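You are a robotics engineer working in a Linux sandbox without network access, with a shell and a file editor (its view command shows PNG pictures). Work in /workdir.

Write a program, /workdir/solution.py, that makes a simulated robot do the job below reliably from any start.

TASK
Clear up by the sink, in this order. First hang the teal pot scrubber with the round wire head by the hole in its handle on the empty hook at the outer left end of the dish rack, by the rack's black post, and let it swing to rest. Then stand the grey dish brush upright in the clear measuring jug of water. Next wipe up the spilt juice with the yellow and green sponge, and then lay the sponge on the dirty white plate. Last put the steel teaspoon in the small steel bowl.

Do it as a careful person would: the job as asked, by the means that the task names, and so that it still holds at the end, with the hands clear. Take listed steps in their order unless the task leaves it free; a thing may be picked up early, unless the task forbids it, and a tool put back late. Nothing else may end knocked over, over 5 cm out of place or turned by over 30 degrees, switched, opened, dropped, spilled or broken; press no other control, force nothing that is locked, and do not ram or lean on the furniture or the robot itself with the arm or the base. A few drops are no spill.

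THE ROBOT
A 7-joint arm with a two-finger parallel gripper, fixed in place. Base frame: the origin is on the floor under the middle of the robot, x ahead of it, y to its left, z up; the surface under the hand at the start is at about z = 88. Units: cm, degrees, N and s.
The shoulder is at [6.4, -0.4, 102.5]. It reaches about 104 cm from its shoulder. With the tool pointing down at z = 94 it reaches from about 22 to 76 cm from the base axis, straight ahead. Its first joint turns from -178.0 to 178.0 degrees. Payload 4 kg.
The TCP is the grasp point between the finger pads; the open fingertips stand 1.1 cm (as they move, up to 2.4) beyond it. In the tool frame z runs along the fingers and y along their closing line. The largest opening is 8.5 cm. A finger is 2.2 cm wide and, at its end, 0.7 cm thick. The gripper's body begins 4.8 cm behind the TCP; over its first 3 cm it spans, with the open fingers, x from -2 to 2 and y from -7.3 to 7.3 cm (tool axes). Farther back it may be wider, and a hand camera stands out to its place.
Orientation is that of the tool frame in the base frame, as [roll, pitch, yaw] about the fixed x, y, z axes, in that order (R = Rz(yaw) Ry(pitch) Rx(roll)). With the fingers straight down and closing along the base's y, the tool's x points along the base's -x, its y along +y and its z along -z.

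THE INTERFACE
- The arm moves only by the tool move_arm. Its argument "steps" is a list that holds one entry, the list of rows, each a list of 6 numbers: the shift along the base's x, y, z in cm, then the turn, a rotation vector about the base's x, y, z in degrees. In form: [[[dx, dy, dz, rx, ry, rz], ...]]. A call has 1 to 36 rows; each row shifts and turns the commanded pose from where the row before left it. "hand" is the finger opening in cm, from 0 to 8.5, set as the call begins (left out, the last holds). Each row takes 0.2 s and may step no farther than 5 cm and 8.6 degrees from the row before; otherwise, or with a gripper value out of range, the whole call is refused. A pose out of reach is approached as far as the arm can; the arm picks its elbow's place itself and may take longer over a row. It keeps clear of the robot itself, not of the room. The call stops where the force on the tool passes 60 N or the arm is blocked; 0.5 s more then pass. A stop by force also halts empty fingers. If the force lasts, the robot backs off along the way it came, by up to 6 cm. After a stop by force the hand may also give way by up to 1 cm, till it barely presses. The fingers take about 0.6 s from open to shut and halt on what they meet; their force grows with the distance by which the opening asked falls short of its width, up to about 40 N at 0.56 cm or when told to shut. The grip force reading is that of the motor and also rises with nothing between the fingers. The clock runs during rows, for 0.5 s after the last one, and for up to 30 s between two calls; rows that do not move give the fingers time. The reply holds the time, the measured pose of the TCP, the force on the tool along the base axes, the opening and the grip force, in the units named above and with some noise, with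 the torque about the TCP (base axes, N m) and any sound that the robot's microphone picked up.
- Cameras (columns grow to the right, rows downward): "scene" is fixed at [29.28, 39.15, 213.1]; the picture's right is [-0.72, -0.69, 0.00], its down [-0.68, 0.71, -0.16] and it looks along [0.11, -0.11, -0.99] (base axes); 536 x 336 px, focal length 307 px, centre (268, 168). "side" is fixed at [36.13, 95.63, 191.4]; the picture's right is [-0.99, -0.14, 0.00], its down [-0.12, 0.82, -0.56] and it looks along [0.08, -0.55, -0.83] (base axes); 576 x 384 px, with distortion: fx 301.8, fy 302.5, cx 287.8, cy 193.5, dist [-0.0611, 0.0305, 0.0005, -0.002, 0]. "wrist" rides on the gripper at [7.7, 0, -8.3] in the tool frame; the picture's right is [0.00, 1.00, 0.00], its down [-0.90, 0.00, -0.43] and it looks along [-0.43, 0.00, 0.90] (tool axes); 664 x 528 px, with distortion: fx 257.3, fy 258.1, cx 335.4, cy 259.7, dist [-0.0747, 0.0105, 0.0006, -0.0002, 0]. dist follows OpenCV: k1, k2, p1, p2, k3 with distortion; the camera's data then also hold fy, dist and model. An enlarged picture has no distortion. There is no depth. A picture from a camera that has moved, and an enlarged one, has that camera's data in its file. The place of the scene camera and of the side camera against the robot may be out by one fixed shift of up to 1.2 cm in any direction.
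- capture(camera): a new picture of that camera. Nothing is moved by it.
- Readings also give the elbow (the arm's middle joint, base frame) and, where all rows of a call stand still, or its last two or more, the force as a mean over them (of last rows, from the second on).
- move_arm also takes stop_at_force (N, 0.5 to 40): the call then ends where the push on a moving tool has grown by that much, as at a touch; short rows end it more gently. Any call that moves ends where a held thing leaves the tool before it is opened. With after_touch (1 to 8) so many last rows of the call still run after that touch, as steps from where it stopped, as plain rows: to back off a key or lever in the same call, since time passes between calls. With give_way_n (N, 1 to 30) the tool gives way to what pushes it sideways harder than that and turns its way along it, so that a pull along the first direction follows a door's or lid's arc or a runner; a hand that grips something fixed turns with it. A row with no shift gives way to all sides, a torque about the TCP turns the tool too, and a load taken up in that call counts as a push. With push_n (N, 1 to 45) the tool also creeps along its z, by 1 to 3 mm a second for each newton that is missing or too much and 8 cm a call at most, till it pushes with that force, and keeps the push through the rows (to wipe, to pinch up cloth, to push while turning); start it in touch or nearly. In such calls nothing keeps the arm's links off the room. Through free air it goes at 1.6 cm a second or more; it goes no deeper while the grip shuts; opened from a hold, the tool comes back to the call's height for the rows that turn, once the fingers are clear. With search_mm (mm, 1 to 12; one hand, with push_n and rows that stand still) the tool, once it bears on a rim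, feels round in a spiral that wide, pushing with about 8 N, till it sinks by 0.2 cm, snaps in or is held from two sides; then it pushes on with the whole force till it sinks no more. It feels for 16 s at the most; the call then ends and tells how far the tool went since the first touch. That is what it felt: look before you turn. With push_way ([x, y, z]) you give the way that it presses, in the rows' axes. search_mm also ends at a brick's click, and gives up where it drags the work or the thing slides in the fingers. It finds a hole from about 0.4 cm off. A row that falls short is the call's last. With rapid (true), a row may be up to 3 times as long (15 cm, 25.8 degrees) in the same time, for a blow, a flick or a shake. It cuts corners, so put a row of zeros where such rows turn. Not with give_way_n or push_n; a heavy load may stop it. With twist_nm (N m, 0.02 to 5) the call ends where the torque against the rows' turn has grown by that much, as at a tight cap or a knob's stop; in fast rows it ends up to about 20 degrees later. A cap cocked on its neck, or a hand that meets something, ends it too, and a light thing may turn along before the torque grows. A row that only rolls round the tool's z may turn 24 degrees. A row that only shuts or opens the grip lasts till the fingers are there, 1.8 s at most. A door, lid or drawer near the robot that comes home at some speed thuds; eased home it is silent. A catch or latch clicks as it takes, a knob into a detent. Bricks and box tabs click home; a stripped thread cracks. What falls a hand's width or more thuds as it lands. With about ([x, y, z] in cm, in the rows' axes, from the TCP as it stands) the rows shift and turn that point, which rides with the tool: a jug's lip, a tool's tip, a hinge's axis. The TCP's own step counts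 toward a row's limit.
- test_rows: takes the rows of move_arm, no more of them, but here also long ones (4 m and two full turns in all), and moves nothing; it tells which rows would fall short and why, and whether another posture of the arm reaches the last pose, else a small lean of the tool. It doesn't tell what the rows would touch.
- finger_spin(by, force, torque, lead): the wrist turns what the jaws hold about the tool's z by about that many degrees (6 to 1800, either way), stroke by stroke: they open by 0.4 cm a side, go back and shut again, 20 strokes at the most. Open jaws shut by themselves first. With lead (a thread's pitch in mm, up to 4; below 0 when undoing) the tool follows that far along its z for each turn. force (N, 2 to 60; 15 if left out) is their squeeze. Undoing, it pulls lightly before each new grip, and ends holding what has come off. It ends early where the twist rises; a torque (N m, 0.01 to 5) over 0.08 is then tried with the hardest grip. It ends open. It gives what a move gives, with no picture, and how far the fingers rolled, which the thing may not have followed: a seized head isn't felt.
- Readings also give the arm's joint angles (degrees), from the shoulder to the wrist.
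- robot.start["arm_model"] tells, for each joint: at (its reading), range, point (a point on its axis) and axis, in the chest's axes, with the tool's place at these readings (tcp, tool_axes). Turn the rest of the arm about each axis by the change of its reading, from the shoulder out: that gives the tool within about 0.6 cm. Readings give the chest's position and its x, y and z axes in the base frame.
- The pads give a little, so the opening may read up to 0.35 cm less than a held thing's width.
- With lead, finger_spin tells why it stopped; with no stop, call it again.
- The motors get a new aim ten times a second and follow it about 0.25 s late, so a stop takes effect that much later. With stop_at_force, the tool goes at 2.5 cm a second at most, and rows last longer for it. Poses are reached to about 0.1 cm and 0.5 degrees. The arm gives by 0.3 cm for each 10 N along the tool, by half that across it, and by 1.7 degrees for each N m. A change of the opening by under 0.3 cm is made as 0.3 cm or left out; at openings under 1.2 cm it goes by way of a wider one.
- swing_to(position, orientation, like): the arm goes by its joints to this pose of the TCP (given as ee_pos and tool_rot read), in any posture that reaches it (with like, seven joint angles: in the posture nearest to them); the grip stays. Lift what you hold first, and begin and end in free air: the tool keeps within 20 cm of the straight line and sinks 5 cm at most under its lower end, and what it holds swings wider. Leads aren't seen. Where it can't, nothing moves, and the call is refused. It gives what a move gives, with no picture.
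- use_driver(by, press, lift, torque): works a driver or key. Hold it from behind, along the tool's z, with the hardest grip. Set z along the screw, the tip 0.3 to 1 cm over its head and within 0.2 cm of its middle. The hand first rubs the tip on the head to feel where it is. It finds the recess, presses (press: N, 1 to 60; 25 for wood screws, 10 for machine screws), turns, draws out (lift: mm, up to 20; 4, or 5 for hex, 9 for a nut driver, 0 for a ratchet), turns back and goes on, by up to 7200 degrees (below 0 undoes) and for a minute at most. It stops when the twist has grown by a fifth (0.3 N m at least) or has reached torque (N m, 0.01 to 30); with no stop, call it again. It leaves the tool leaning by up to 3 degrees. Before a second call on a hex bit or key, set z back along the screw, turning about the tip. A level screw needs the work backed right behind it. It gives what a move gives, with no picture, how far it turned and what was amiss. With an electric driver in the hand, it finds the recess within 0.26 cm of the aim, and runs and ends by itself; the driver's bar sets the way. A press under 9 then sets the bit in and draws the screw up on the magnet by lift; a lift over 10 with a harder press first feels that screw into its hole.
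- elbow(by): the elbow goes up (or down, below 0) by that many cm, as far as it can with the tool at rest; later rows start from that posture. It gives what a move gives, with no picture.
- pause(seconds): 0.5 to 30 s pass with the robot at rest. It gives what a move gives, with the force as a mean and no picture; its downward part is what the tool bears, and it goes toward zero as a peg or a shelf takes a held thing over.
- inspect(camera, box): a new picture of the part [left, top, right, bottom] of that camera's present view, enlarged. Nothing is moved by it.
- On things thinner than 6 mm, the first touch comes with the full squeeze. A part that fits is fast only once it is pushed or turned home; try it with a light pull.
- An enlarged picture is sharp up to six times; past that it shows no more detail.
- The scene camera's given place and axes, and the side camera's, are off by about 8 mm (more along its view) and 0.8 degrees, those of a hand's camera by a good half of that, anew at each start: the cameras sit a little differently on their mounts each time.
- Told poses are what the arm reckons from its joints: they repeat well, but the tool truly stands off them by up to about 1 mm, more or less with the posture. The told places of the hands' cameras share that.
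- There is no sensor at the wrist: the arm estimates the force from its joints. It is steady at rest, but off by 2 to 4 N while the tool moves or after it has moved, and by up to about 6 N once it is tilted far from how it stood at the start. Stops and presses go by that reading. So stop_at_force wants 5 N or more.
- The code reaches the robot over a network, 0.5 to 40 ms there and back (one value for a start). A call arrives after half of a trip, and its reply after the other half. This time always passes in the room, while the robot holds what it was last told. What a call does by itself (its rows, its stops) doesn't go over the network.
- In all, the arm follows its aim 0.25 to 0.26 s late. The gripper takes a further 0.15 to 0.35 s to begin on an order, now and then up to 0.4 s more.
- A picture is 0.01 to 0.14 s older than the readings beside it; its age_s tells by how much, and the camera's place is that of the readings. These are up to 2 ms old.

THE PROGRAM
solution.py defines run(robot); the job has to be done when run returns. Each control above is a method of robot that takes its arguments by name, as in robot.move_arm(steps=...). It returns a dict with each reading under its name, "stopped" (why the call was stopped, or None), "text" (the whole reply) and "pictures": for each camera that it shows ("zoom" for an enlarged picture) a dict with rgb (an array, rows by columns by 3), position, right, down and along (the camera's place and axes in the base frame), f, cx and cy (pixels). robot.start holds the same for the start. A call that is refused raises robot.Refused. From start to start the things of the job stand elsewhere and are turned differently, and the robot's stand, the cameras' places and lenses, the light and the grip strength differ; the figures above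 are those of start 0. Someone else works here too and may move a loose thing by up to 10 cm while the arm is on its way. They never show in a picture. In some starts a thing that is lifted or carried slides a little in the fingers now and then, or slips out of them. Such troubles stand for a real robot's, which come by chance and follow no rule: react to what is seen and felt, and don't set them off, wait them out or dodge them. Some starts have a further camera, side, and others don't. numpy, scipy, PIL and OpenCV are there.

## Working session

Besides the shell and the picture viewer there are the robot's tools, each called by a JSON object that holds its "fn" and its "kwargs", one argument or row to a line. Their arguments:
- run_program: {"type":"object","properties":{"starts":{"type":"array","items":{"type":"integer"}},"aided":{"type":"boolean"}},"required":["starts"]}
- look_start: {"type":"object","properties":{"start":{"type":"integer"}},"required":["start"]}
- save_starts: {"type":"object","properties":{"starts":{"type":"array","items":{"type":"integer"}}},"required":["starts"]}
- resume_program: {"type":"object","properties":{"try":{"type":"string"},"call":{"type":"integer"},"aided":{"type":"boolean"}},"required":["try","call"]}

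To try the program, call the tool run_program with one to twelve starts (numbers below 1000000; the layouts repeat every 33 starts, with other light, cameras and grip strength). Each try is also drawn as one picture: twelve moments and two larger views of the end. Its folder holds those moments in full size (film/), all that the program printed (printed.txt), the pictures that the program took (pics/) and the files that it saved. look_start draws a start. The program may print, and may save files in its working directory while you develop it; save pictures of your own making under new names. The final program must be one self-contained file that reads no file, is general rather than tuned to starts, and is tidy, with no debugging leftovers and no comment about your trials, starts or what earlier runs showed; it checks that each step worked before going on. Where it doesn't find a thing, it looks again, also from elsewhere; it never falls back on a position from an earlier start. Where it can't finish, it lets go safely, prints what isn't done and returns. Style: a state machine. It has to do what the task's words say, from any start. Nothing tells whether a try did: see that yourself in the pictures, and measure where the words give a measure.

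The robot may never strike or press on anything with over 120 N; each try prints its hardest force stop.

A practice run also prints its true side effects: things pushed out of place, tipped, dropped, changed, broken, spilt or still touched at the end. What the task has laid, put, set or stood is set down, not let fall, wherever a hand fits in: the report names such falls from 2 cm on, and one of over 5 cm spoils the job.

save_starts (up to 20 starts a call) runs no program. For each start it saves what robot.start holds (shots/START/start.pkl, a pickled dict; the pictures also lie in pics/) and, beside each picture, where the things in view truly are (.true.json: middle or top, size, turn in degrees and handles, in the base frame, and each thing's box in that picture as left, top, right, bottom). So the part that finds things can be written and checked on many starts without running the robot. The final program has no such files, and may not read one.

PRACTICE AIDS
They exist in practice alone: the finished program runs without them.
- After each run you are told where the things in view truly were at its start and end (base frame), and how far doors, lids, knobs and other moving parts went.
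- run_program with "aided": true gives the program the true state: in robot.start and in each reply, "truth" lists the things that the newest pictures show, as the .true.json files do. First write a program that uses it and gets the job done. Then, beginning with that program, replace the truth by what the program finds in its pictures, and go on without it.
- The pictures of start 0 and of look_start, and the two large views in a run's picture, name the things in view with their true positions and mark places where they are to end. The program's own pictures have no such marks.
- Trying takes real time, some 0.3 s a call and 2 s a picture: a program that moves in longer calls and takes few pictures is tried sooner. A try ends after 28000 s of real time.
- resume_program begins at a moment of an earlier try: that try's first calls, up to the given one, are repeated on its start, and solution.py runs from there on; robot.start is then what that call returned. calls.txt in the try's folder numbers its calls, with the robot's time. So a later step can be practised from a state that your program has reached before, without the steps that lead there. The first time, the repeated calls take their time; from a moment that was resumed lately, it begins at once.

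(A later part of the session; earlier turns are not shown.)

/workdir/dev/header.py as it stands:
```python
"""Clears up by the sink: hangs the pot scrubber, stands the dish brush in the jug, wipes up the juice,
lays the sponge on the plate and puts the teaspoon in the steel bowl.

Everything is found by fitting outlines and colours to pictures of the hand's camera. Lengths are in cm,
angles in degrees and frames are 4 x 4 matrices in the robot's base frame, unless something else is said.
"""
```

```bash
cd /workdir; wc -l src/*.py; cat dev/mk_final.sh dev/mk_dev.sh; cat src/40_sight.py
```

```text
  111 src/10_geometry.py
  399 src/20_arm.py
  241 src/30_things.py
  265 src/35_pictures.py
   99 src/38_looks.py
  275 src/40_sight.py
  546 src/50_job.py
 1936 total
cd /workdir; cat dev/header.py src/*.py | grep -v REPORT > solution.py; python -c "import solution"; awk 'length > 120 {print FILENAME": "FNR": "length}' solution.py; python -m pyflakes solution.py 2>/dev/null
# mk_dev.sh [run call [experiment.py]]
cd /workdir; (cat src/*.py; [ -n "$1" ] && echo "RESUME = ('$1', $2)"; [ -n "$3" ] && cat dev/$3; cat dev/trace_run.py) > solution.py; python -c "import solution"


# ---------------------------------------------------------------- seeing

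def hand_hulls(opening):
    """Sets of points in the tool frame whose hulls cover the hand as its camera sees it."""
    half, tip = opening / 2, fingertip(opening)
    pad = lattice((-1.25, 1.25), (half - 0.15, half + 1.1), (tip + 0.15, tip - 4))
    link = np.vstack([lattice((-1.6, 1.6), (half, half + 2), (tip - 3.3, tip - 4.8)),
                      lattice((-2, 2), (half + 3,), (tip - 5.3,)), lattice((-2.1, 2.1), (1, 6), (-8,))])
    palm = np.vstack([lattice((-2, 2), (-4, 4), (-5.2,)), lattice((3.8,), (-3.5, 3.5), (-8,))])
    return [palm] + [part * (1, side, 1) for part in (pad, link) for side in (1, -1)]


def load_hulls(balls):
    """Sets of points whose hulls cover a row of balls."""
    corners = balls[:, None, :3] + (0.75 * balls[:, None, 3:] + 0.2) * lattice(*[(-1, 1)] * 3)
    return np.concatenate([corners[:-1], corners[1:]], axis=1)


class Clutter:
    """Whatever else stands on the counter beside the rack: it may fill any column that no picture looks through."""
    TALLEST = 21

    def __init__(self, pictures, middle, rack):
        self.plan = Plan(pictures, middle, 70, 1.0)
        levels = self.plan.points + np.arange(self.TALLEST + 12)[:, None, None, None] * Z
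        self.empty = np.zeros(levels.shape[:3], bool)
        for picture in pictures:
            counter = self.open_counter(picture)
            self.empty |= np.array([picture.sample(counter, picture.project(level)) > 0.5 for level in levels])
        x, y, _ = np.moveaxis(carry(inverse(rack), self.plan.points), -1, 0)
        self.top = worktop(rack).gap(self.plan.points) <= 0
        self.open = 1.0 * (ndimage.binary_erosion(self.empty[0]) & ndimage.binary_erosion(self.top, iterations=2))
        self.empty[0] |= (x < -36) | (y < 2.5)
        self.empty[self.TALLEST:] = True
        self.distance = None

    @staticmethod
    def open_counter(picture):
        """The pixels of the wide, smooth stretches that have the counter's colour."""
        smooth = (cv2.blur(picture.layer(Colour.BARE), (3, 3)) > 0.25) & (np.linalg.norm(picture.edges, axis=2) < 0.55)
        labels = ndimage.label(ndimage.binary_erosion(smooth & (picture.clear > 0.5), iterations=2))[0]
        wide = np.bincount(labels.ravel()) > 2500
        return ndimage.binary_dilation(wide[labels] & (labels > 0), iterations=4).astype(np.float32)

    def forget(self, obstacle):
        """Takes a thing that is known otherwise out of the clutter."""
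        self.empty[0] |= obstacle.gap(self.plan.points + Z) < 1.5
        self.distance = None

    def gap(self, points):
        if self.distance is None:
            self.empty[0] = ~ndimage.binary_opening(~self.empty[0], np.ones((3, 3)))
            free = np.logical_or.accumulate(self.empty)
            self.distance = ndimage.distance_transform_edt(free) - np.maximum(ndimage.distance_transform_edt(~free), 1)
        return self.plan.read(self.distance, points) + np.maximum(points[..., 2] - COUNTER - len(self.distance), 0)

    def bare(self, points):
        """Which rows of points lie wholly on dry, open counter."""
        return np.all(self.plan.read(self.open, points) > 0.9, axis=1)

    def risk(self, obstacles):
        """A function that tells how bad a fall from each point would be: least from low over the open counter."""
        free = self.top & (Several(obstacles).gap(self.plan.points + 2.5 * Z) > 0)
        room = ndimage.distance_transform_edt(free) - ndimage.distance_transform_edt(~free)
        room = ndimage.gaussian_filter(room, 1.5)

        def badness(points):
            inside, height = self.plan.read(room, points), np.maximum(points[..., 2] - COUNTER, 0)
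            return 0.5 + 0.5 * np.tanh((2 + height / 6 - inside) / 5) + np.maximum(-inside, 0) / 25 + height / 80
        return badness


class Sight:
    """Takes pictures with the hand's camera and finds the things in them."""

    def __init__(self, robot, arm):
        self.robot, self.arm = robot, arm
        scene, self.lens = robot.start["pictures"]["scene"], Picture(robot.start["pictures"]["wrist"], CAMERA)
        place, direction = np.array(scene["position"]), np.array(scene["along"])
        self.middle = place + direction * (COUNTER - place[2]) / direction[2]
        self.mounting, self.counter, self.worktop = self.calibrate(self.lens), None, None

    @staticmethod
    def calibrate(picture):
        """The camera's true frame on the tool, from where the wide-open finger pads show."""
        offsets = np.pad(lattice(*[np.linspace(-1.2, 1.2, 25)] * 3) * (1, 1, 1.5), ((0, 0), (0, 3)))
        frames, score = picture.frame @ moves(offsets) @ inverse(CAMERA), rating(PADS, [picture])
        return inverse(refine(score, frames[np.argmax(score(frames))], (0.06, 0.06, 0.06, 0, 0, 0))[0]) @ picture.frame

    def develop(self, data, scale=1.0, past_load=True):
        """A picture with the hand masked, and its colours told against that of the counter."""
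        picture, hulls = Picture(data, self.mounting, scale), hand_hulls(self.arm.opening)
        if past_load and self.arm.held:
            hulls += list(load_hulls(self.arm.load))
        for hull in hulls:
            picture.hide(carry(picture.tool, hull))
        if self.counter is None:
            pixels = picture.project(Plan([], self.middle, 18).points)
            light, clear = picture.sample(picture.light, pixels), picture.sample(picture.clear, pixels)
            self.counter = np.median(light[clear > 0.9], axis=0)
        picture.tone, picture.worktop = (picture.light - self.counter) @ TONE, self.worktop
        return picture

    def picture(self, past_load=True):
        return self.develop(self.robot.capture(camera="wrist")["pictures"]["wrist"], past_load=past_load)

    def enlarged(self, point, half):
        """An enlarged picture that shows so many cm to either side of a point."""
        local, size = carry(inverse(self.arm.tool @ self.mounting), point), np.array(self.lens.clear.shape[::-1])
        reach = size * np.clip(self.lens.focal[1] * half / max(local[2], 1) / size[1], 1 / 12, 1 / 2)
        centre = np.clip(self.lens.project(carry(self.lens.frame, local)), reach, size - reach)
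        corners = np.r_[centre - reach, centre + reach].astype(int).tolist()
        return self.develop(self.robot.inspect(camera="wrist", box=corners)["pictures"]["zoom"], 0.5)

    # ------------------------------------------------------------ things on the counter

    def fitted(self, thing, pictures, frame):
        """The frame on the counter near this one at which a thing best fits the pictures, and its score."""
        frame = shift(*frame[:2, 3], COUNTER) @ turn(Z, heading(frame[:3, 0]))
        fits, middle, head = [], LOOKS[thing][0].middle, LOOKS[thing][0].outlines[-1][:, :3].mean(axis=0)
        turns = moves(np.pad(np.arange(0, 360, 3.0)[:, None], ((0, 0), (5, 0))))
        turned = np.vstack([frame @ pose(pivot) @ turns @ pose(-pivot) for pivot in (middle, head)])
        borne = 1.0
        if isinstance(thing, Utensil):
            borne = np.mean(1 / (1 + self.worktop.gap(carry(turned, thing.balls[:, :3] * (1, 1, 0))) ** 2), axis=1)
        for look in LOOKS[thing]:
            score = rating(look.alone, pictures)
            found = refine(score, turned[np.argmax(score(turned) * borne)], (0.5, 0.5, 0, 0, 0, 2.5), middle)[0]
            fits.append((found @ ON_EDGE if look.tipped else found, rating(look, pictures)(found[None])[0]))
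        return best(fits)

    def exposed(self, thing, plan, pictures):
        """The cells of a plan on which a thing can lie, and which no other thing hides in all the pictures."""
        others = {name: obstacle for name, obstacle in self.arm.planner.obstacles.items() if name != thing.name}
        known = Several([obstacle for name, obstacle in others.items() if name not in ("clutter", PLATE.name)])
        rays = np.array([(picture.place - plan.points) / (picture.place[2] - COUNTER) for picture in pictures])
        seen = known.gap(plan.points + 2.5 * rays) > 1
        for height in (7, 11, 15):
            seen &= Several(others.values()).gap(plan.points + height * rays) > 0
        return seen.any(axis=0) & (self.worktop.gap(plan.points) < 1) & (others["wall"].gap(plan.points) > 11)

    def candidates(self, thing, pictures, near=None):
        """The three frames on the counter at which a thing most likely is, with their scores."""
        plan = Plan(pictures, self.middle, 60) if near is None else Plan(pictures, near[:2, 3], 24)

        def merit(fit):
            return fit[1] if near is None else fit[1] / (1 + (apart(fit[0], near)[0] / 25) ** 2)

        allowed = self.exposed(thing, plan, pictures) if isinstance(thing, Utensil) else None
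        rough = [refine(rating(look, pictures), frame, (0.6, 0.6, 0, 0, 0, 4), look.middle, 80, 5)
                 for look in unlike(thing) for frame in plan.likely(look, YAWS.get(thing, range(0, 360, 6)), 6, allowed)]
        fits = [self.fitted(thing, pictures, frame) for frame, _ in sorted(rough, key=merit)[-3:]]
        return sorted(fits, key=merit, reverse=True)

    def locate(self, thing, pictures):
        """The frame of a thing that may be anywhere on the counter; None unless the pictures show it plainly."""
        frame, score = self.candidates(thing, pictures)[0]
        return frame if score > PLAIN[thing] else None

    def search(self, thing, near=None):
        """The frame of a thing as it is seen from here, with a closer look at doubtful places; None if it is not."""
        look = LOOKS[thing][0]
        for frame, score in self.candidates(thing, [self.picture()], near):
            if ENOUGH[thing] / 3 < score < PLAIN[thing]:
                frame, score = self.fitted(thing, [self.enlarged(carry(frame, look.middle), look.reach + 3)], frame)
            if score > ENOUGH[thing]:
                flipped = thing is SPONGE and near is not None and frame[:3, 0] @ near[:3, 0] < 0
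                return frame @ turn(Z, 180) if flipped else frame
        return None

    def gone(self, thing, frame):
        """Whether a new picture shows that a thing is not at this frame, or that it is farther along its own axis."""
        picture, looks = self.picture(), [look.alone for look in LOOKS[thing] if not look.tipped]
        slid, fits = frame @ moves(lattice(np.arange(-10, 10.1, 0.4), (-0.6, 0, 0.6), *[(0,)] * 3, (-5, 0, 5))), []
        for look in looks:
            score = rating(look, [picture])
            for guess, odds in ((frame, 1), (slid[np.argmax(score(slid))], 0.8)):
                found, fit = refine(score, guess, (0.4, 0.4, 0, 0, 0, 2), look.middle)
                fits.append((found, odds * fit))
        (found, score), seen = best(fits), picture.in_view(frame[None], looks[0])[0]
        REPORT.append((thing.name, seen, score, apart(found, frame)))
        return seen > 0.6 and (score < STILL_THERE[thing] * seen or apart(found, frame)[0] > 1.5)

    def rack(self, pictures):
        """The frame of the dish rack, from its black foot and post and the sink by it; None if they are not seen."""
        frame, score = best(
            refine(rating(SINK_BY_RACK, pictures, 1), frame, (1, 1, 0, 0, 0, 2), SINK_BY_RACK.middle)
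            for frame in Plan(pictures, self.middle, 80, 1.0).likely(SINK_BY_RACK, range(0, 360, 4), 5))
        return refine(rating(RACK, pictures, 1), frame, (0.5, 0.3, 0, 0, 0, 0))[0] if score > 0.65 else None

    @staticmethod
    def stains(plan):
        """The masks of the patches in a plan that have the juice's colour."""
        labels, count = ndimage.label(ndimage.binary_opening(plan.layer(Colour.JUICE, unseen=0) > 0.35))
        return [labels == label + 1 for label in range(count)]

    def spill(self, pictures):
        """The points of the largest patch of juice with bare counter all round it; None if there is none."""
        plan = Plan(pictures, self.middle, 60)
        bare, patches = plan.layer(Colour.BARE) * (self.worktop.gap(plan.points) <= 0), []
        for stain in self.stains(plan):
            border = ndimage.binary_dilation(stain, iterations=5) & ~ndimage.binary_dilation(stain, iterations=2)
            if 8 < stain.sum() * plan.cell ** 2 < 200 and np.median(bare[border]) > 0.5:
                patches.append(plan.points[stain])
        return max(patches, key=len, default=None)

    def traces(self, spill):
        """The points of a spill and its surroundings that are not seen to be clean; None if there are none."""
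        picture = self.picture()
        plan = Plan([picture], spill.mean(axis=0), 11, 0.25)
        hidden = spill[picture.sample(picture.clear, picture.project(spill[None]))[0] < 0.5]
        patches = [plan.points[stain] for stain in self.stains(plan) if stain.sum() * plan.cell ** 2 > 0.7]
        return np.vstack([*patches, hidden]) if patches or len(hidden) > len(spill) / 5 else None

    # ------------------------------------------------------------ things off the counter

    @staticmethod
    def hook(pictures, guess):
        """The frame of the empty hook's tip; None if it is not seen near the guess."""
        frame = refine(rating(HOOK, pictures, 1), guess, (1.3, 0.8, 0.5, 0, 0, 0), count=4000, rounds=6)[0]
        frame, score = refine(rating(HOOK, pictures, 1), frame, (0.1, 0.05, 0.05, 0, 0, 0))
        return frame if score > 0.56 * len(pictures) else None

    def hold(self, utensil, in_hand):
        """A held thing's frame on the tool, as it has slid or even swung round between the pads."""
        picture, pads = self.picture(past_load=False), Z * (fingertip(self.arm.opening) - 1)
        looks, (colour, margins) = [look.alone for look in LOOKS[utensil]], MARGINS[utensil]

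        def fit(rate, guesses):
            def score(frames):
                off_the_pads = Balls(utensil.balls).gap(carry(inverse(frames) @ picture.tool, pads))
                return rate(frames) / (1 + 2 * np.maximum(off_the_pads - 0.1, 0) ** 2)

            guess = guesses[np.argmax(score(picture.tool @ guesses))]
            return refine(score, picture.tool @ guess, PLAY[utensil], carry(inverse(guess), pads), 500, 14)

        def bounded(frames):
            """For each frame, how well the thing's colour ends where the thing does; low if it is seen end-on."""
            length = np.ptp(picture.project(carry(frames, utensil.balls[:, :3]))[..., 1], axis=1) / picture.focal[1]
            return np.minimum(length / 0.5, 1) * np.prod(
                [1 - 0.8 * picture.share(frames, colour, points) for points in margins], axis=0)

        def any_way(look):
            return lambda frames: picture.rate(frames, replace(look, flat=False)) * bounded(frames)

        frame, score = best(fit(rating(look, [picture]), in_hand[None]) for look in looks)
        REPORT.append((utensil.name, score))
        if score < IN_HAND[utensil]:
            slides = carry(inverse(in_hand), pads)[0] - np.arange(*utensil.balls[[0, -2], 0], 0.5)
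            swung = np.array([pose(pads) @ turn(Y, angle) @ pose(-pads) @ in_hand for angle in range(-105, 106, 3)])
            guesses = np.vstack([swung @ shift(slide) for slide in slides])
            other, more = best(fit(any_way(look), guesses) for look in looks)
            REPORT.append(('wide', more))
            frame = other if more > 1.5 * score * bounded(frame[None])[0] else frame
        return inverse(picture.tool) @ frame

    def hanging(self, hook):
        """The frame of the scrubber on the hook; None if it is not seen there."""
        frame, score = refine(rating(SCRUBBER_LOOK, [self.picture()]), on_hook(hook, 1.3, -1.25, 0),
                              (0.2, 0.2, 0.3, 15, 6, 6), HOLE[:3, 3], 400)
        REPORT.append(('hanging', score))
        return frame if score > ENOUGH[SCRUBBER] else None

    def resting(self, utensil, vessel, place):
        """The frame of a thing in or on the vessel at this place; None if it is not seen there."""
        picture = self.picture()
        place = self.fitted(vessel, [picture], place)[0]
        looks, frames = [look.alone for look in unlike(utensil) if not look.tipped], place @ resting_frames(utensil)
        frame, score = best(refine(rating(look, [picture]), frames[index], (0.4, 0.4, 0.3, 10, 3, 3), look.middle)
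                            for look in looks for index in np.argsort(-picture.rate(frames, look))[:5])
        REPORT.append(('resting', score))
        return frame if score > AT_REST[utensil] else None
REPORT = []
```

```bash
cd /workdir; cat dev/t83.py
```

```text
from ds import *
import vis
# errors of the brush's hold against the truth, chained as in a run
def chains(runs):
    for run in runs:
        S,L=sight_of(run); cur=[]
        for l in L:
            if l['held']=='dish brush' and 'check_hold' in l['stack']: cur.append(l)
            elif not l['held'] and cur: yield run,S,cur; cur=[]
def head_error(l,h):
    t=l['truth'].get('dish brush')
    if not t: return np.full(3,np.nan)
    c=np.array(t['centre']); d=c-t['handles'][0]; head=c+d*10/6.55
    T=np.array(l['tool']); return carry(h,(10,0,2.0+1.0))-carry(inverse(T),head)
RUNS_=sorted(os.path.basename(d) for d in glob.glob('runs/047_*')+glob.glob('runs/05[456]_*'))
if __name__=='__main__':
  for run,S,cur in chains(RUNS_[int(sys.argv[1])::2]):
    h=np.array(cur[0]['in_hand']); e0=head_error(cur[0],h); out=[]
    if len(sys.argv)>2: LOOKS[BRUSH]=LOOKS[BRUSH][:1]
    for l in cur:
        p=pic(S,l,False); S.picture=lambda past_load=True:p
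        h=S.hold(BRUSH,h); out.append(np.linalg.norm(head_error(l,h)))
    print(run,'spot %.1f'%carry(inverse(np.array(cur[0]['in_hand'])),(0,0,1))[0],'prior %.1f'%np.linalg.norm(e0),np.round(out,1),flush=True)
```

```bash
cd /workdir; cat src/50_job.py
```

```text
# ---------------------------------------------------------------- the job

class State(Enum):
    SURVEY = auto()
    FIND_HOOK = auto()
    PICK = auto()
    SHIFT = auto()
    TOPPLE = auto()
    DRAG = auto()
    HANG = auto()
    STAND = auto()
    WIPE = auto()
    LAY = auto()
    PUT = auto()
    CHECK = auto()
    RECOVER = auto()
    GIVE_UP = auto()
    PARK = auto()
    DONE = auto()


@dataclass(frozen=True)
class Step:
    words: str
    utensil: Utensil
    state: State
    vessel: Vessel = None


STEPS = (Step("hang the pot scrubber on the hook", SCRUBBER, State.HANG),
         Step("stand the dish brush in the jug", BRUSH, State.STAND, JUG),
         Step("wipe up the juice", SPONGE, State.WIPE),
         Step("lay the sponge on the plate", SPONGE, State.LAY, PLATE),
         Step("put the teaspoon in the bowl", SPOON, State.PUT, BOWL))
TRIES_PER_STEP = 14


class Job:
    """The state machine: each state is the method of its name, and returns the state that follows."""

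    def __init__(self, robot):
        self.arm = Arm(robot)
        self.planner = self.arm.planner
        self.sight = Sight(robot, self.arm)
        self.left, self.troubles = list(STEPS), 0
        self.places = {}
        self.rack = self.hook = self.clutter = self.spill = self.home = None

    @property
    def step(self):
        return self.left[0]

    def run(self):
        state = State.SURVEY
        while state is not State.DONE:
            try:
                state = getattr(self, state.name.lower())()
            except (Trouble, self.arm.robot.Refused) as trouble:
                print(f"{state.name.lower()}: {trouble}")
                state = State.DONE if state in (State.GIVE_UP, State.PARK) else State.RECOVER
            if state in (State.RECOVER, State.SHIFT, State.TOPPLE, State.DRAG):
                self.troubles += 1
                if self.troubles >= TRIES_PER_STEP:
                    state = State.GIVE_UP
        for step in self.left:
            print(f"not done: {step.words}")

    # ------------------------------------------------------------ finding things

    def settle(self, thing, frame):
        """Notes where a thing is, or with None that this is not known."""
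        self.places[thing] = frame
        self.planner.obstacles.pop(thing.name, None)
        if frame is not None:
            self.planner.obstacles[thing.name] = thing.obstacle(frame)

    def overlook(self, bearing):
        """Takes the camera over the counter, at this bearing from where the scene camera aims."""
        foot = self.arm.kinematics.points[0]
        base = shift(*foot[:2]) @ turn(Z, heading(self.sight.middle - foot) + bearing)
        frames = [[base @ shift(reach, 0, COUNTER + height) @ turn(Y, -25) @ DOWN]
                  for reach, height in lattice((38, 32), (38, 44))]
        self.travel(self.choose(frames, np.arange(4) / 4, self.arm.load)[1])

    def look_at(self, point, distances=(32, 38, 45), avoid=()):
        """Takes the camera to a free place near a point, well away from the places to avoid, and returns that place."""
        frames, costs = views(point, distances, self.arm.held is not None)
        costs = costs + (self.troubles > 1) * self.planner.random.random(len(costs))
        for place in avoid:
            costs = costs + 3 * (np.linalg.norm((frames[:, 0] @ CAMERA)[:, :3, 3] - place, axis=1) < 12)
        self.travel(self.choose(frames, costs, self.arm.load)[1])
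        return (self.arm.tool @ CAMERA)[:3, 3]

    def find(self, thing, from_here=True):
        """Looks for a thing from here, then from two places by its last one, then all over the counter."""
        near, frame, tried = self.places.get(thing), None, []
        if near is not None:
            if from_here:
                frame = self.sight.search(thing, near)
            while frame is None and len(tried) < 2:
                tried.append(self.look_at(np.r_[carry(near, LOOKS[thing][0].middle)[:2], COUNTER + 3], avoid=tried))
                frame = self.sight.search(thing, near)
        for bearing in (0, -30, 25, -55, 50):
            if frame is None:
                self.overlook(bearing)
                frame = self.sight.search(thing)
        for spot in carry(self.rack, lattice((-36, -14), (45, 24, 3), (0,))):
            if frame is None:
                self.look_at(spot)
                frame = self.sight.search(thing)
        if frame is None:
            raise Trouble(f"the {thing.name} is nowhere to be seen")
        self.settle(thing, frame)
        self.clutter.forget(thing.obstacle(frame))
        return frame

    def confirm(self, thing):
        """A last look from where the hand is: has the thing been moved since it was found?"""
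        if self.sight.gone(thing, self.places[thing]):
            raise Trouble(f"the {thing.name} is no longer where it was")

    def note_spill(self, points):
        self.spill = points
        if points is not None:
            self.clutter.forget(Balls(np.insert(points, 3, 1.0, axis=1)))

    def survey(self):
        """Finds the rack, the things and the clutter from over the counter."""
        self.arm.fingers(WIDE_OPEN)
        pictures, self.rack = [], None
        for bearing in (22, -8, -38, -65, 50, -95, 80):
            if self.rack is None:
                self.overlook(bearing)
                pictures.append(self.sight.picture())
                self.rack = self.sight.rack(pictures) if len(pictures) > 2 else None
        if self.rack is None:
            raise Trouble("the dish rack is nowhere to be seen")
        self.home, self.clutter = self.arm.posture, Clutter(pictures, self.sight.middle, self.rack)
        self.planner.obstacles.update(furniture(self.rack), clutter=self.clutter)
        for seeing in (self.sight, *pictures):
            seeing.worktop = worktop(self.rack)
        for thing in LOOKS:
            self.settle(thing, self.sight.locate(thing, pictures))
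            if self.places[thing] is not None:
                self.clutter.forget(thing.obstacle(self.places[thing]))
        self.note_spill(self.sight.spill(pictures))
        for vessel in (JUG, PLATE, BOWL):
            if self.places[vessel] is None:
                self.find(vessel)
        return State.FIND_HOOK

    def find_hook(self):
        """Measures the hook from three places, with the hand turned as it will be for hanging."""
        guess = self.rack @ HOOK_ON_RACK
        ready = on_hook(guess, -5, 1.5, 20) @ SCRUBBER.grasps()[0][0]
        pictures = []
        self.planner.obstacles.pop("hook", None)
        self.arm.fingers(1.5)
        for side in (9, 5, 1):
            offsets = lattice((0, -2, -4), (side, side - 1.5), (0, -1.5, 1.5))
            offsets[:, 1] += 1.5 * (self.troubles % 2)
            frames = [[shift(*(guess[:3, :3] @ offset)) @ ready] for offset in offsets]
            index, posture = self.choose(frames, np.linalg.norm(offsets - offsets[0], axis=1) / 6)
            self.arm.go(frames[index][0]) if pictures else self.travel(posture)
            pictures.append(self.sight.enlarged(carry(guess, (1.2, 0, 0.8)), 5.0))
        self.hook = self.sight.hook(pictures, guess)
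        if self.hook is None:
            raise Trouble("the empty hook is not to be seen")
        self.rack = shift(*(self.hook - guess)[:2, 3]) @ self.rack
        self.planner.obstacles.update(furniture(self.rack))
        self.planner.obstacles["hook"] = Balls(np.insert(carry(self.hook, along(HOOK_WIRE, 1)), 3, 0.3, axis=1))
        return State.PICK

    # ------------------------------------------------------------ planning

    def choose(self, ways, costs, load=(), touching=(), opening=None):
        """The index and the first posture of the best of the tool's ways."""
        opening = self.arm.opening if opening is None else opening
        postures, more = self.planner.rate(ways, self.arm.posture, opening, load, touching)
        index = int(np.argmin(costs + more))
        if not np.isfinite(costs[index] + more[index]):
            raise Trouble("no clear way within reach")
        return index, postures[index]

    def goals(self, state):
        """The frames through which a held thing may be led in this state, their costs, and what it may touch."""
        if state is State.HANG:
            return *hanging_ways(self.hook), ("hook",)
        if state is State.STAND:
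            return *standing_ways(self.places[JUG], self.places[BOWL]), ("counter", JUG.name)
        if state is State.WIPE:
            return *wiping_ways(self.spill, self.places[PLATE]), ("counter", PLATE.name)
        if state is State.LAY:
            return *laying_ways([self.places[PLATE][:3, 3]], 0.6), ("counter", PLATE.name)
        return *putting_ways(self.places[BOWL]), ("counter", BOWL.name)

    def rate_goals(self, utensil, in_hand, near, frames, costs, touching):
        """The tool's ways for these frames of a held thing, ending with the hand's retreat, and their rating."""
        ways = frames @ inverse(in_hand)
        ways = np.concatenate([ways, backed(ways[:, -1:], 7, 0.7)], axis=1)
        postures, more = self.planner.rate(ways, near, utensil.opening, utensil.balls_in(in_hand), touching)
        return postures, costs + more

    def rate_grasps(self, utensil, frames):
        ways = np.stack([backed(frames, 10), frames, backed(frames, 0, 6)], axis=1)
        return ways, *self.planner.rate(ways, self.arm.posture, utensil.opening, touching=("counter", PLATE.name))

    def plan_grasp(self, utensil, place):
        """A grasp that also serves for what follows, its first posture and the next state."""
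        uses = [self.goals(step.state) for step in self.left if step.utensil is utensil]
        for any_hold in (False, True):
            grasps, costs = utensil.grasps(any_hold)
            _, postures, more = self.rate_grasps(utensil, place @ grasps)
            costs, chosen, least = costs + more, None, np.inf
            for index in np.argsort(costs)[:16]:
                if costs[index] < least - 0.3:
                    total = costs[index] + sum(
                        self.rate_goals(utensil, inverse(grasps[index]), postures[index], *use)[1].min()
                        for use in ([] if any_hold else uses))
                    if total < least:
                        chosen, least = index, total
            if chosen is not None:
                return grasps[chosen], postures[chosen], State.SHIFT if any_hold else self.step.state
        return None, None, State.DRAG

    # ------------------------------------------------------------ handling

    def check_hold(self):
        """Measures how a long thing now sits in the fingers."""
        if self.arm.held in PLAY:
            self.arm.in_hand = self.sight.hold(self.arm.held, self.arm.in_hand)

    def back_off(self):
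        """Moves the hand a little way, up or back along the fingers, into freer air."""
        arm, choices = self.arm, lattice((0, 3, 6), (0, 3, 6, 10, 14))
        frames = np.array([backed(arm.tool, *share * choice) for choice in choices for share in (0.25, 0.5, 0.75, 1)])
        postures, able = arm.kinematics.track(frames, np.tile(arm.posture, (len(frames), 1)))
        gaps = np.where(able, np.minimum(self.planner.clearance(postures, arm.opening, arm.load), 3), -np.inf)
        index = int(np.argmax(gaps.reshape(-1, 4) @ (0.2, 0.2, 0.2, 1) - 0.12 * choices.sum(axis=1)))
        if index:
            arm.glide(backed(arm.tool, *choices[index]), step=0.5, stop_at_force=15)

    def travel(self, goal):
        """Goes to a posture, and stops if the load slides so that the rest of the route is no longer clear."""
        arm = self.arm
        if self.planner.clearance(arm.posture[None], arm.opening, arm.load)[0] < -0.4:
            self.back_off()
        route, planned = arm.route(goal), arm.load
        for leg, posture in enumerate(route):
            arm.swing(posture)
            self.check_hold()
            if arm.held:
                meant, left = (self.planner.clearance(along(route[leg:], 0.04), arm.opening, load)
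                               for load in (planned, arm.load))
                if np.any(left < np.minimum(meant, 2) - 0.8):
                    raise Trouble(f"the {arm.held.name} has slid in the fingers")

    def pick(self):
        """Goes over the step's utensil, makes sure that it still lies there, grips it and lifts it."""
        utensil, arm = self.step.utensil, self.arm
        if self.step.state is State.WIPE and self.spill is None:
            self.find_spill()
        if self.places.get(utensil) is None:
            self.find(utensil)
        for _ in range(4):
            place = self.places[utensil]
            if place[2, 2] < 0.5:
                return State.TOPPLE
            self.planner.obstacles.pop(utensil.name, None)
            grasp, posture, following = self.plan_grasp(utensil, place)
            self.settle(utensil, place)
            if grasp is None:
                return following
            self.travel(posture)
            arm.fingers(WIDE_OPEN)
            ready, seen = arm.tool, self.find(utensil)
            if max(apart(ready, backed(seen @ grasp, 10))) < 6 and apart(place, seen)[0] < 2:
                break
        else:
            raise Trouble(f"the {utensil.name} does not stay in one place")
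        if apart(arm.tool, ready)[0] > 1:
            self.travel(posture)
        way = self.rate_grasps(utensil, (seen @ grasp)[None])[0][0]
        del self.planner.obstacles[utensil.name]
        arm.go(backed(way[1], 7), hand=utensil.opening)
        arm.go(backed(way[1], 2.5), step=0.5, stop_at_force=10)
        if arm.glide(way[1], step=0.3, stop_at_force=7):
            arm.go(backed(arm.tool, 0.15))
        self.confirm(utensil)
        arm.fingers(utensil.squeeze)
        arm.pause(0.5)
        if not utensil.is_held(arm.reading) or apart(arm.tool, way[1])[0] > 1.5:
            raise Trouble(f"the fingers missed the {utensil.name}")
        arm.held, arm.in_hand = utensil, inverse(arm.tool) @ seen
        arm.in_hand[1, 3] -= carry(arm.in_hand, utensil.middle(grasp[0, 3]))[1]
        self.planner.risk = self.clutter.risk(tuple(self.planner.obstacles.values()))
        lift = 2.5 + np.linalg.norm(arm.load[:, :3], axis=1).max() / 3
        arm.go(shift(z=1.5) @ arm.tool, shift(z=lift) @ arm.tool, step=1.5)
        self.check_hold()
        return following

    def approach(self):
        """Carries the held thing to its goal, checks the hold and returns the frames to go on by."""
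        arm = self.arm
        frames, costs, touching = self.goals(self.step.state)
        for _ in range(5):
            postures, totals = self.rate_goals(arm.held, arm.in_hand, arm.posture, frames, costs, touching)
            here = np.all(np.array([apart(arm.tool @ arm.in_hand, first) for first in frames[:, 0]]) < (3, 8), axis=1)
            index = int(np.argmin(totals - 0.5 * here))
            if not np.isfinite(totals[index]):
                return None
            if here[index]:
                return frames[index]
            self.travel(postures[index])
        raise Trouble(f"the {arm.held.name} keeps sliding in the fingers")

    def lower(self, frame, deeper=0.3):
        """Sets the held thing down gently at this frame; tells whether something took its weight."""
        tool = frame @ inverse(self.arm.in_hand)
        if tool[2, 3] + 1.0 < self.arm.tool[2, 3] and self.arm.glide(shift(z=1.0) @ tool, step=0.5, stop_at_force=8):
            return True
        return self.arm.glide(shift(z=-deeper) @ tool, step=0.15, stop_at_force=5)

    def release(self, rest):
        """Opens the fingers and draws the hand back from a thing that is expected to rest at this frame."""
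        arm, utensil = self.arm, self.arm.held
        arm.held = None
        arm.fingers(min(utensil.width + 1.2, WIDE_OPEN))
        arm.fingers(utensil.opening)
        self.settle(utensil, rest)
        arm.go(backed(arm.tool, 0.3, 0.7), backed(arm.tool, 7, 0.7), step=1.2)

    def shift(self):
        """Lays the held thing on a free part of the counter, where it can be gripped afresh."""
        arm, utensil = self.arm, self.arm.held
        spots = carry(self.rack, lattice(range(-38, -9, 5), range(0, 66, 6), (0,)))
        flat = laying_ways(spots, pitch=30)[0]
        flat = flat[self.clutter.bare(carry(flat[:, 1], utensil.balls[:, :3] * (1, 1, 0)))]
        costs = (np.linalg.norm(flat[:, 1, :3, 3] - arm.tool[:3, 3], axis=1) / 60
                 + 3 * self.planner.risk(carry(flat[:, 1], utensil.balls[:, :3])).max(axis=1)
                 + np.minimum(self.rate_grasps(utensil, flat[:, 1] @ utensil.grasps()[0][0])[2], 20))
        for slope in (0, 25, -25, 50, -50):
            frames = flat @ utensil.propped(slope)
            postures, totals = self.rate_goals(utensil, arm.in_hand, arm.posture, frames, costs, ("counter",))
            if np.isfinite(totals).any():
                index = int(np.argmin(totals))
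                self.travel(postures[index])
                self.lower(frames[index, 1], 0.3 + abs(slope) / 25)
                self.release(flat[index, 1])
                return State.FIND_HOOK if utensil is SCRUBBER else State.PICK
        raise Trouble(f"there is no free place for the {utensil.name}")

    def reach_for_nudge(self, choices):
        """Takes the shut fingers to the path that leaves the step's utensil best placed; returns the tool's way."""
        utensil, place = self.step.utensil, self.places[self.step.utensil]
        self.settle(utensil, None)
        risk, grasps = self.clutter.risk(tuple(self.planner.obstacles.values())), utensil.grasps(True)[0]
        (hands, slants), ways, costs, rests = shut_hands(), [], [], []
        for rest, paths in choices:
            cost = (10 * risk(carry(rest, utensil.balls[:, :3])).max()
                    + min(self.rate_grasps(utensil, rest @ grasps)[2].min(), 3))
            for path in paths:
                ways.extend(np.stack([pose(point) @ hands for point in path], axis=1))
                costs.extend(cost + slants)
                rests.extend([rest] * len(hands))
        self.arm.fingers(0)
        index, posture = self.choose(ways, np.array(costs), touching=("counter",))
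        self.settle(utensil, place)
        self.travel(posture)
        self.settle(utensil, rests[index])
        return ways[index]

    def topple(self):
        """Tips the sponge, which stands on its edge, over to a side where there is room for it."""
        self.arm.go(*self.reach_for_nudge(toppling_paths(self.places[SPONGE])), step=0.5, stop_at_force=10)
        return State.PICK

    def drag(self):
        """Draws a thing that cannot be gripped where it lies toward the open counter."""
        utensil, arm = self.step.utensil, self.arm
        over, on, drawn, off = self.reach_for_nudge(dragging_paths(utensil, self.find(utensil, from_here=False)))
        arm.glide(over, on, step=0.25, stop_at_force=5)
        arm.glide(pose((drawn - on)[:3, 3]) @ arm.tool, step=0.3, push_n=5, push_way=[0, 0, -1])
        arm.go(off)
        return State.PICK

    def hang(self):
        way, arm = self.approach(), self.arm
        if way is None:
            return State.SHIFT
        arm.go(way[0] @ inverse(arm.in_hand), step=1.0)
        self.check_hold()
        tools = way @ inverse(arm.in_hand)
        arm.go(between(tools[0], tools[1], 0.6), step=0.6)
        threaded = not arm.glide(*tools[1:-1], step=0.25, stop_at_force=12) and self.lower(way[-1], 1.4)
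        if not threaded:
            passed = int(np.argmin(np.linalg.norm(tools[:, :3, 3] - arm.tool[:3, 3], axis=1)))
            arm.glide(*tools[min(passed, len(tools) - 2)::-1], step=0.4)
            raise Trouble("the hole missed the hook")
        arm.go(shift(z=0.15) @ arm.tool)
        self.release(on_hook(self.hook, 1.3, -1.25, 0))
        return State.CHECK

    def stand(self):
        way, arm = self.approach(), self.arm
        if way is None:
            return State.SHIFT
        arm.go(way[1] @ inverse(arm.in_hand))
        self.check_hold()
        arm.go(way[1] @ inverse(arm.in_hand))
        if (arm.glide(way[2] @ inverse(arm.in_hand), step=0.5, stop_at_force=8)
                or self.sight.gone(JUG, self.places[JUG])):
            arm.go(way[1] @ inverse(arm.in_hand))
            raise Trouble("the brush did not go into the jug")
        arm.go(shift(z=1.2) @ way[3] @ inverse(arm.in_hand), step=1.5)
        self.lower(way[3])
        self.release(way[3])
        return State.CHECK

    def find_spill(self):
        for bearing in (0, 25, -30):
            self.overlook(bearing)
            self.note_spill(self.sight.spill([self.sight.picture()]))
            if self.spill is not None:
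                return
        raise Trouble("the spilt juice is nowhere to be seen")

    def wipe(self):
        self.find(PLATE, from_here=False)
        way, arm = self.approach(), self.arm
        if way is None:
            return State.SHIFT
        self.lower(way[1], 0.45)
        pressed = shift(z=arm.tool[2, 3] - (way[1] @ inverse(arm.in_hand))[2, 3])
        a, b, c, d = pressed @ way[2:] @ inverse(arm.in_hand)
        arm.go(a, b, a, b, c, d, c, d, a, b, c, d, step=1.5)
        arm.go(way[0] @ inverse(arm.in_hand))
        return State.CHECK

    def lay(self):
        return self.set_down()

    def put(self):
        return self.set_down()

    def set_down(self):
        way, arm = self.approach(), self.arm
        if way is None:
            return State.SHIFT
        arm.go(way[0] @ inverse(arm.in_hand), shift(z=4) @ way[-1] @ inverse(arm.in_hand), step=1.5)
        self.lower(way[-1])
        self.confirm(self.step.vessel)
        if apart(arm.tool @ arm.in_hand, way[-1])[0] > 2:
            raise Trouble(f"something is in the {arm.held.name}'s way")
        self.release(way[-1])
        return State.CHECK

    # ------------------------------------------------------------ checking, and what follows trouble

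    def check(self):
        """Goes on to the next step if the pictures show this one done, and otherwise back to it."""
        step = self.step
        if not {State.HANG: self.hangs, State.WIPE: self.is_wiped}.get(step.state, self.is_in_vessel)():
            raise Trouble(f"still to do: {step.words}")
        self.left.pop(0)
        self.troubles = 0
        if not self.left:
            return State.PARK
        return self.step.state if self.arm.held else State.PICK

    def hangs(self):
        """Whether the scrubber is seen on the hook and at rest."""
        ready = on_hook(self.hook, -7, 1.5, 12) @ SCRUBBER.grasps()[0][0]
        if apart(self.arm.tool, ready)[0] > 5:
            self.travel(self.choose([[backed(ready, d)] for d in (0, 3, 6)], np.arange(3) / 3)[1])
        seen = []
        for _ in range(20):
            self.arm.pause(0.7)
            seen.append(self.sight.hanging(self.hook))
            if seen[-1] is None:
                return False
            if len(seen) > 2 and np.ptp(carry(np.array(seen[-3:]), SCRUBBER.middle(19)), axis=0).max() < 0.4:
                break
        self.settle(SCRUBBER, seen[-1])
        return True

    def is_wiped(self):
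        """Whether the counter is clean where the juice was; otherwise what is left is the spill."""
        self.look_at(self.spill.mean(axis=0), (28, 34, 40))
        rest = self.sight.traces(self.spill)
        if rest is not None:
            self.spill = rest
        return rest is None

    def is_in_vessel(self):
        """Whether the step's utensil is seen in its vessel, from one of three places."""
        utensil, place, tried = self.step.utensil, self.places[self.step.vessel], []
        for _ in range(3):
            tried.append(self.look_at(place[:3, 3] + Z * self.step.vessel.height, avoid=tried))
            frame = self.sight.resting(utensil, self.step.vessel, place)
            if frame is not None:
                self.settle(utensil, frame)
                return True
        return False

    def recover(self):
        """Frees the hand and takes up the work where it stands."""
        arm, utensil = self.arm, self.step.utensil
        if not arm.held and arm.opening < utensil.opening - 0.5:
            arm.fingers(utensil.opening)
        self.back_off()
        if self.rack is None or any(self.places.get(vessel) is None for vessel in (JUG, PLATE, BOWL)):
            return State.SURVEY
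        if self.hook is None:
            return State.FIND_HOOK if self.troubles % 3 else State.SURVEY
        if arm.held:
            self.check_hold()
            if self.step.vessel:
                self.find(self.step.vessel, from_here=False)
            return self.step.state if self.troubles % 3 else State.SHIFT
        arm.pause(1.0)
        if arm.lost_at is not None:
            self.places[utensil], arm.lost_at = arm.lost_at, None
        try:
            self.find(utensil, from_here=False)
        except Trouble:
            return State.PICK if self.step.state is State.WIPE else State.CHECK
        return State.PICK

    def give_up(self):
        """Lays down whatever is held, so that nothing falls."""
        self.back_off()
        if self.arm.held:
            self.shift()
        return State.PARK

    def park(self):
        if self.home is not None:
            self.travel(self.home)
        return State.DONE


def run(robot):
    Job(robot).run()
```

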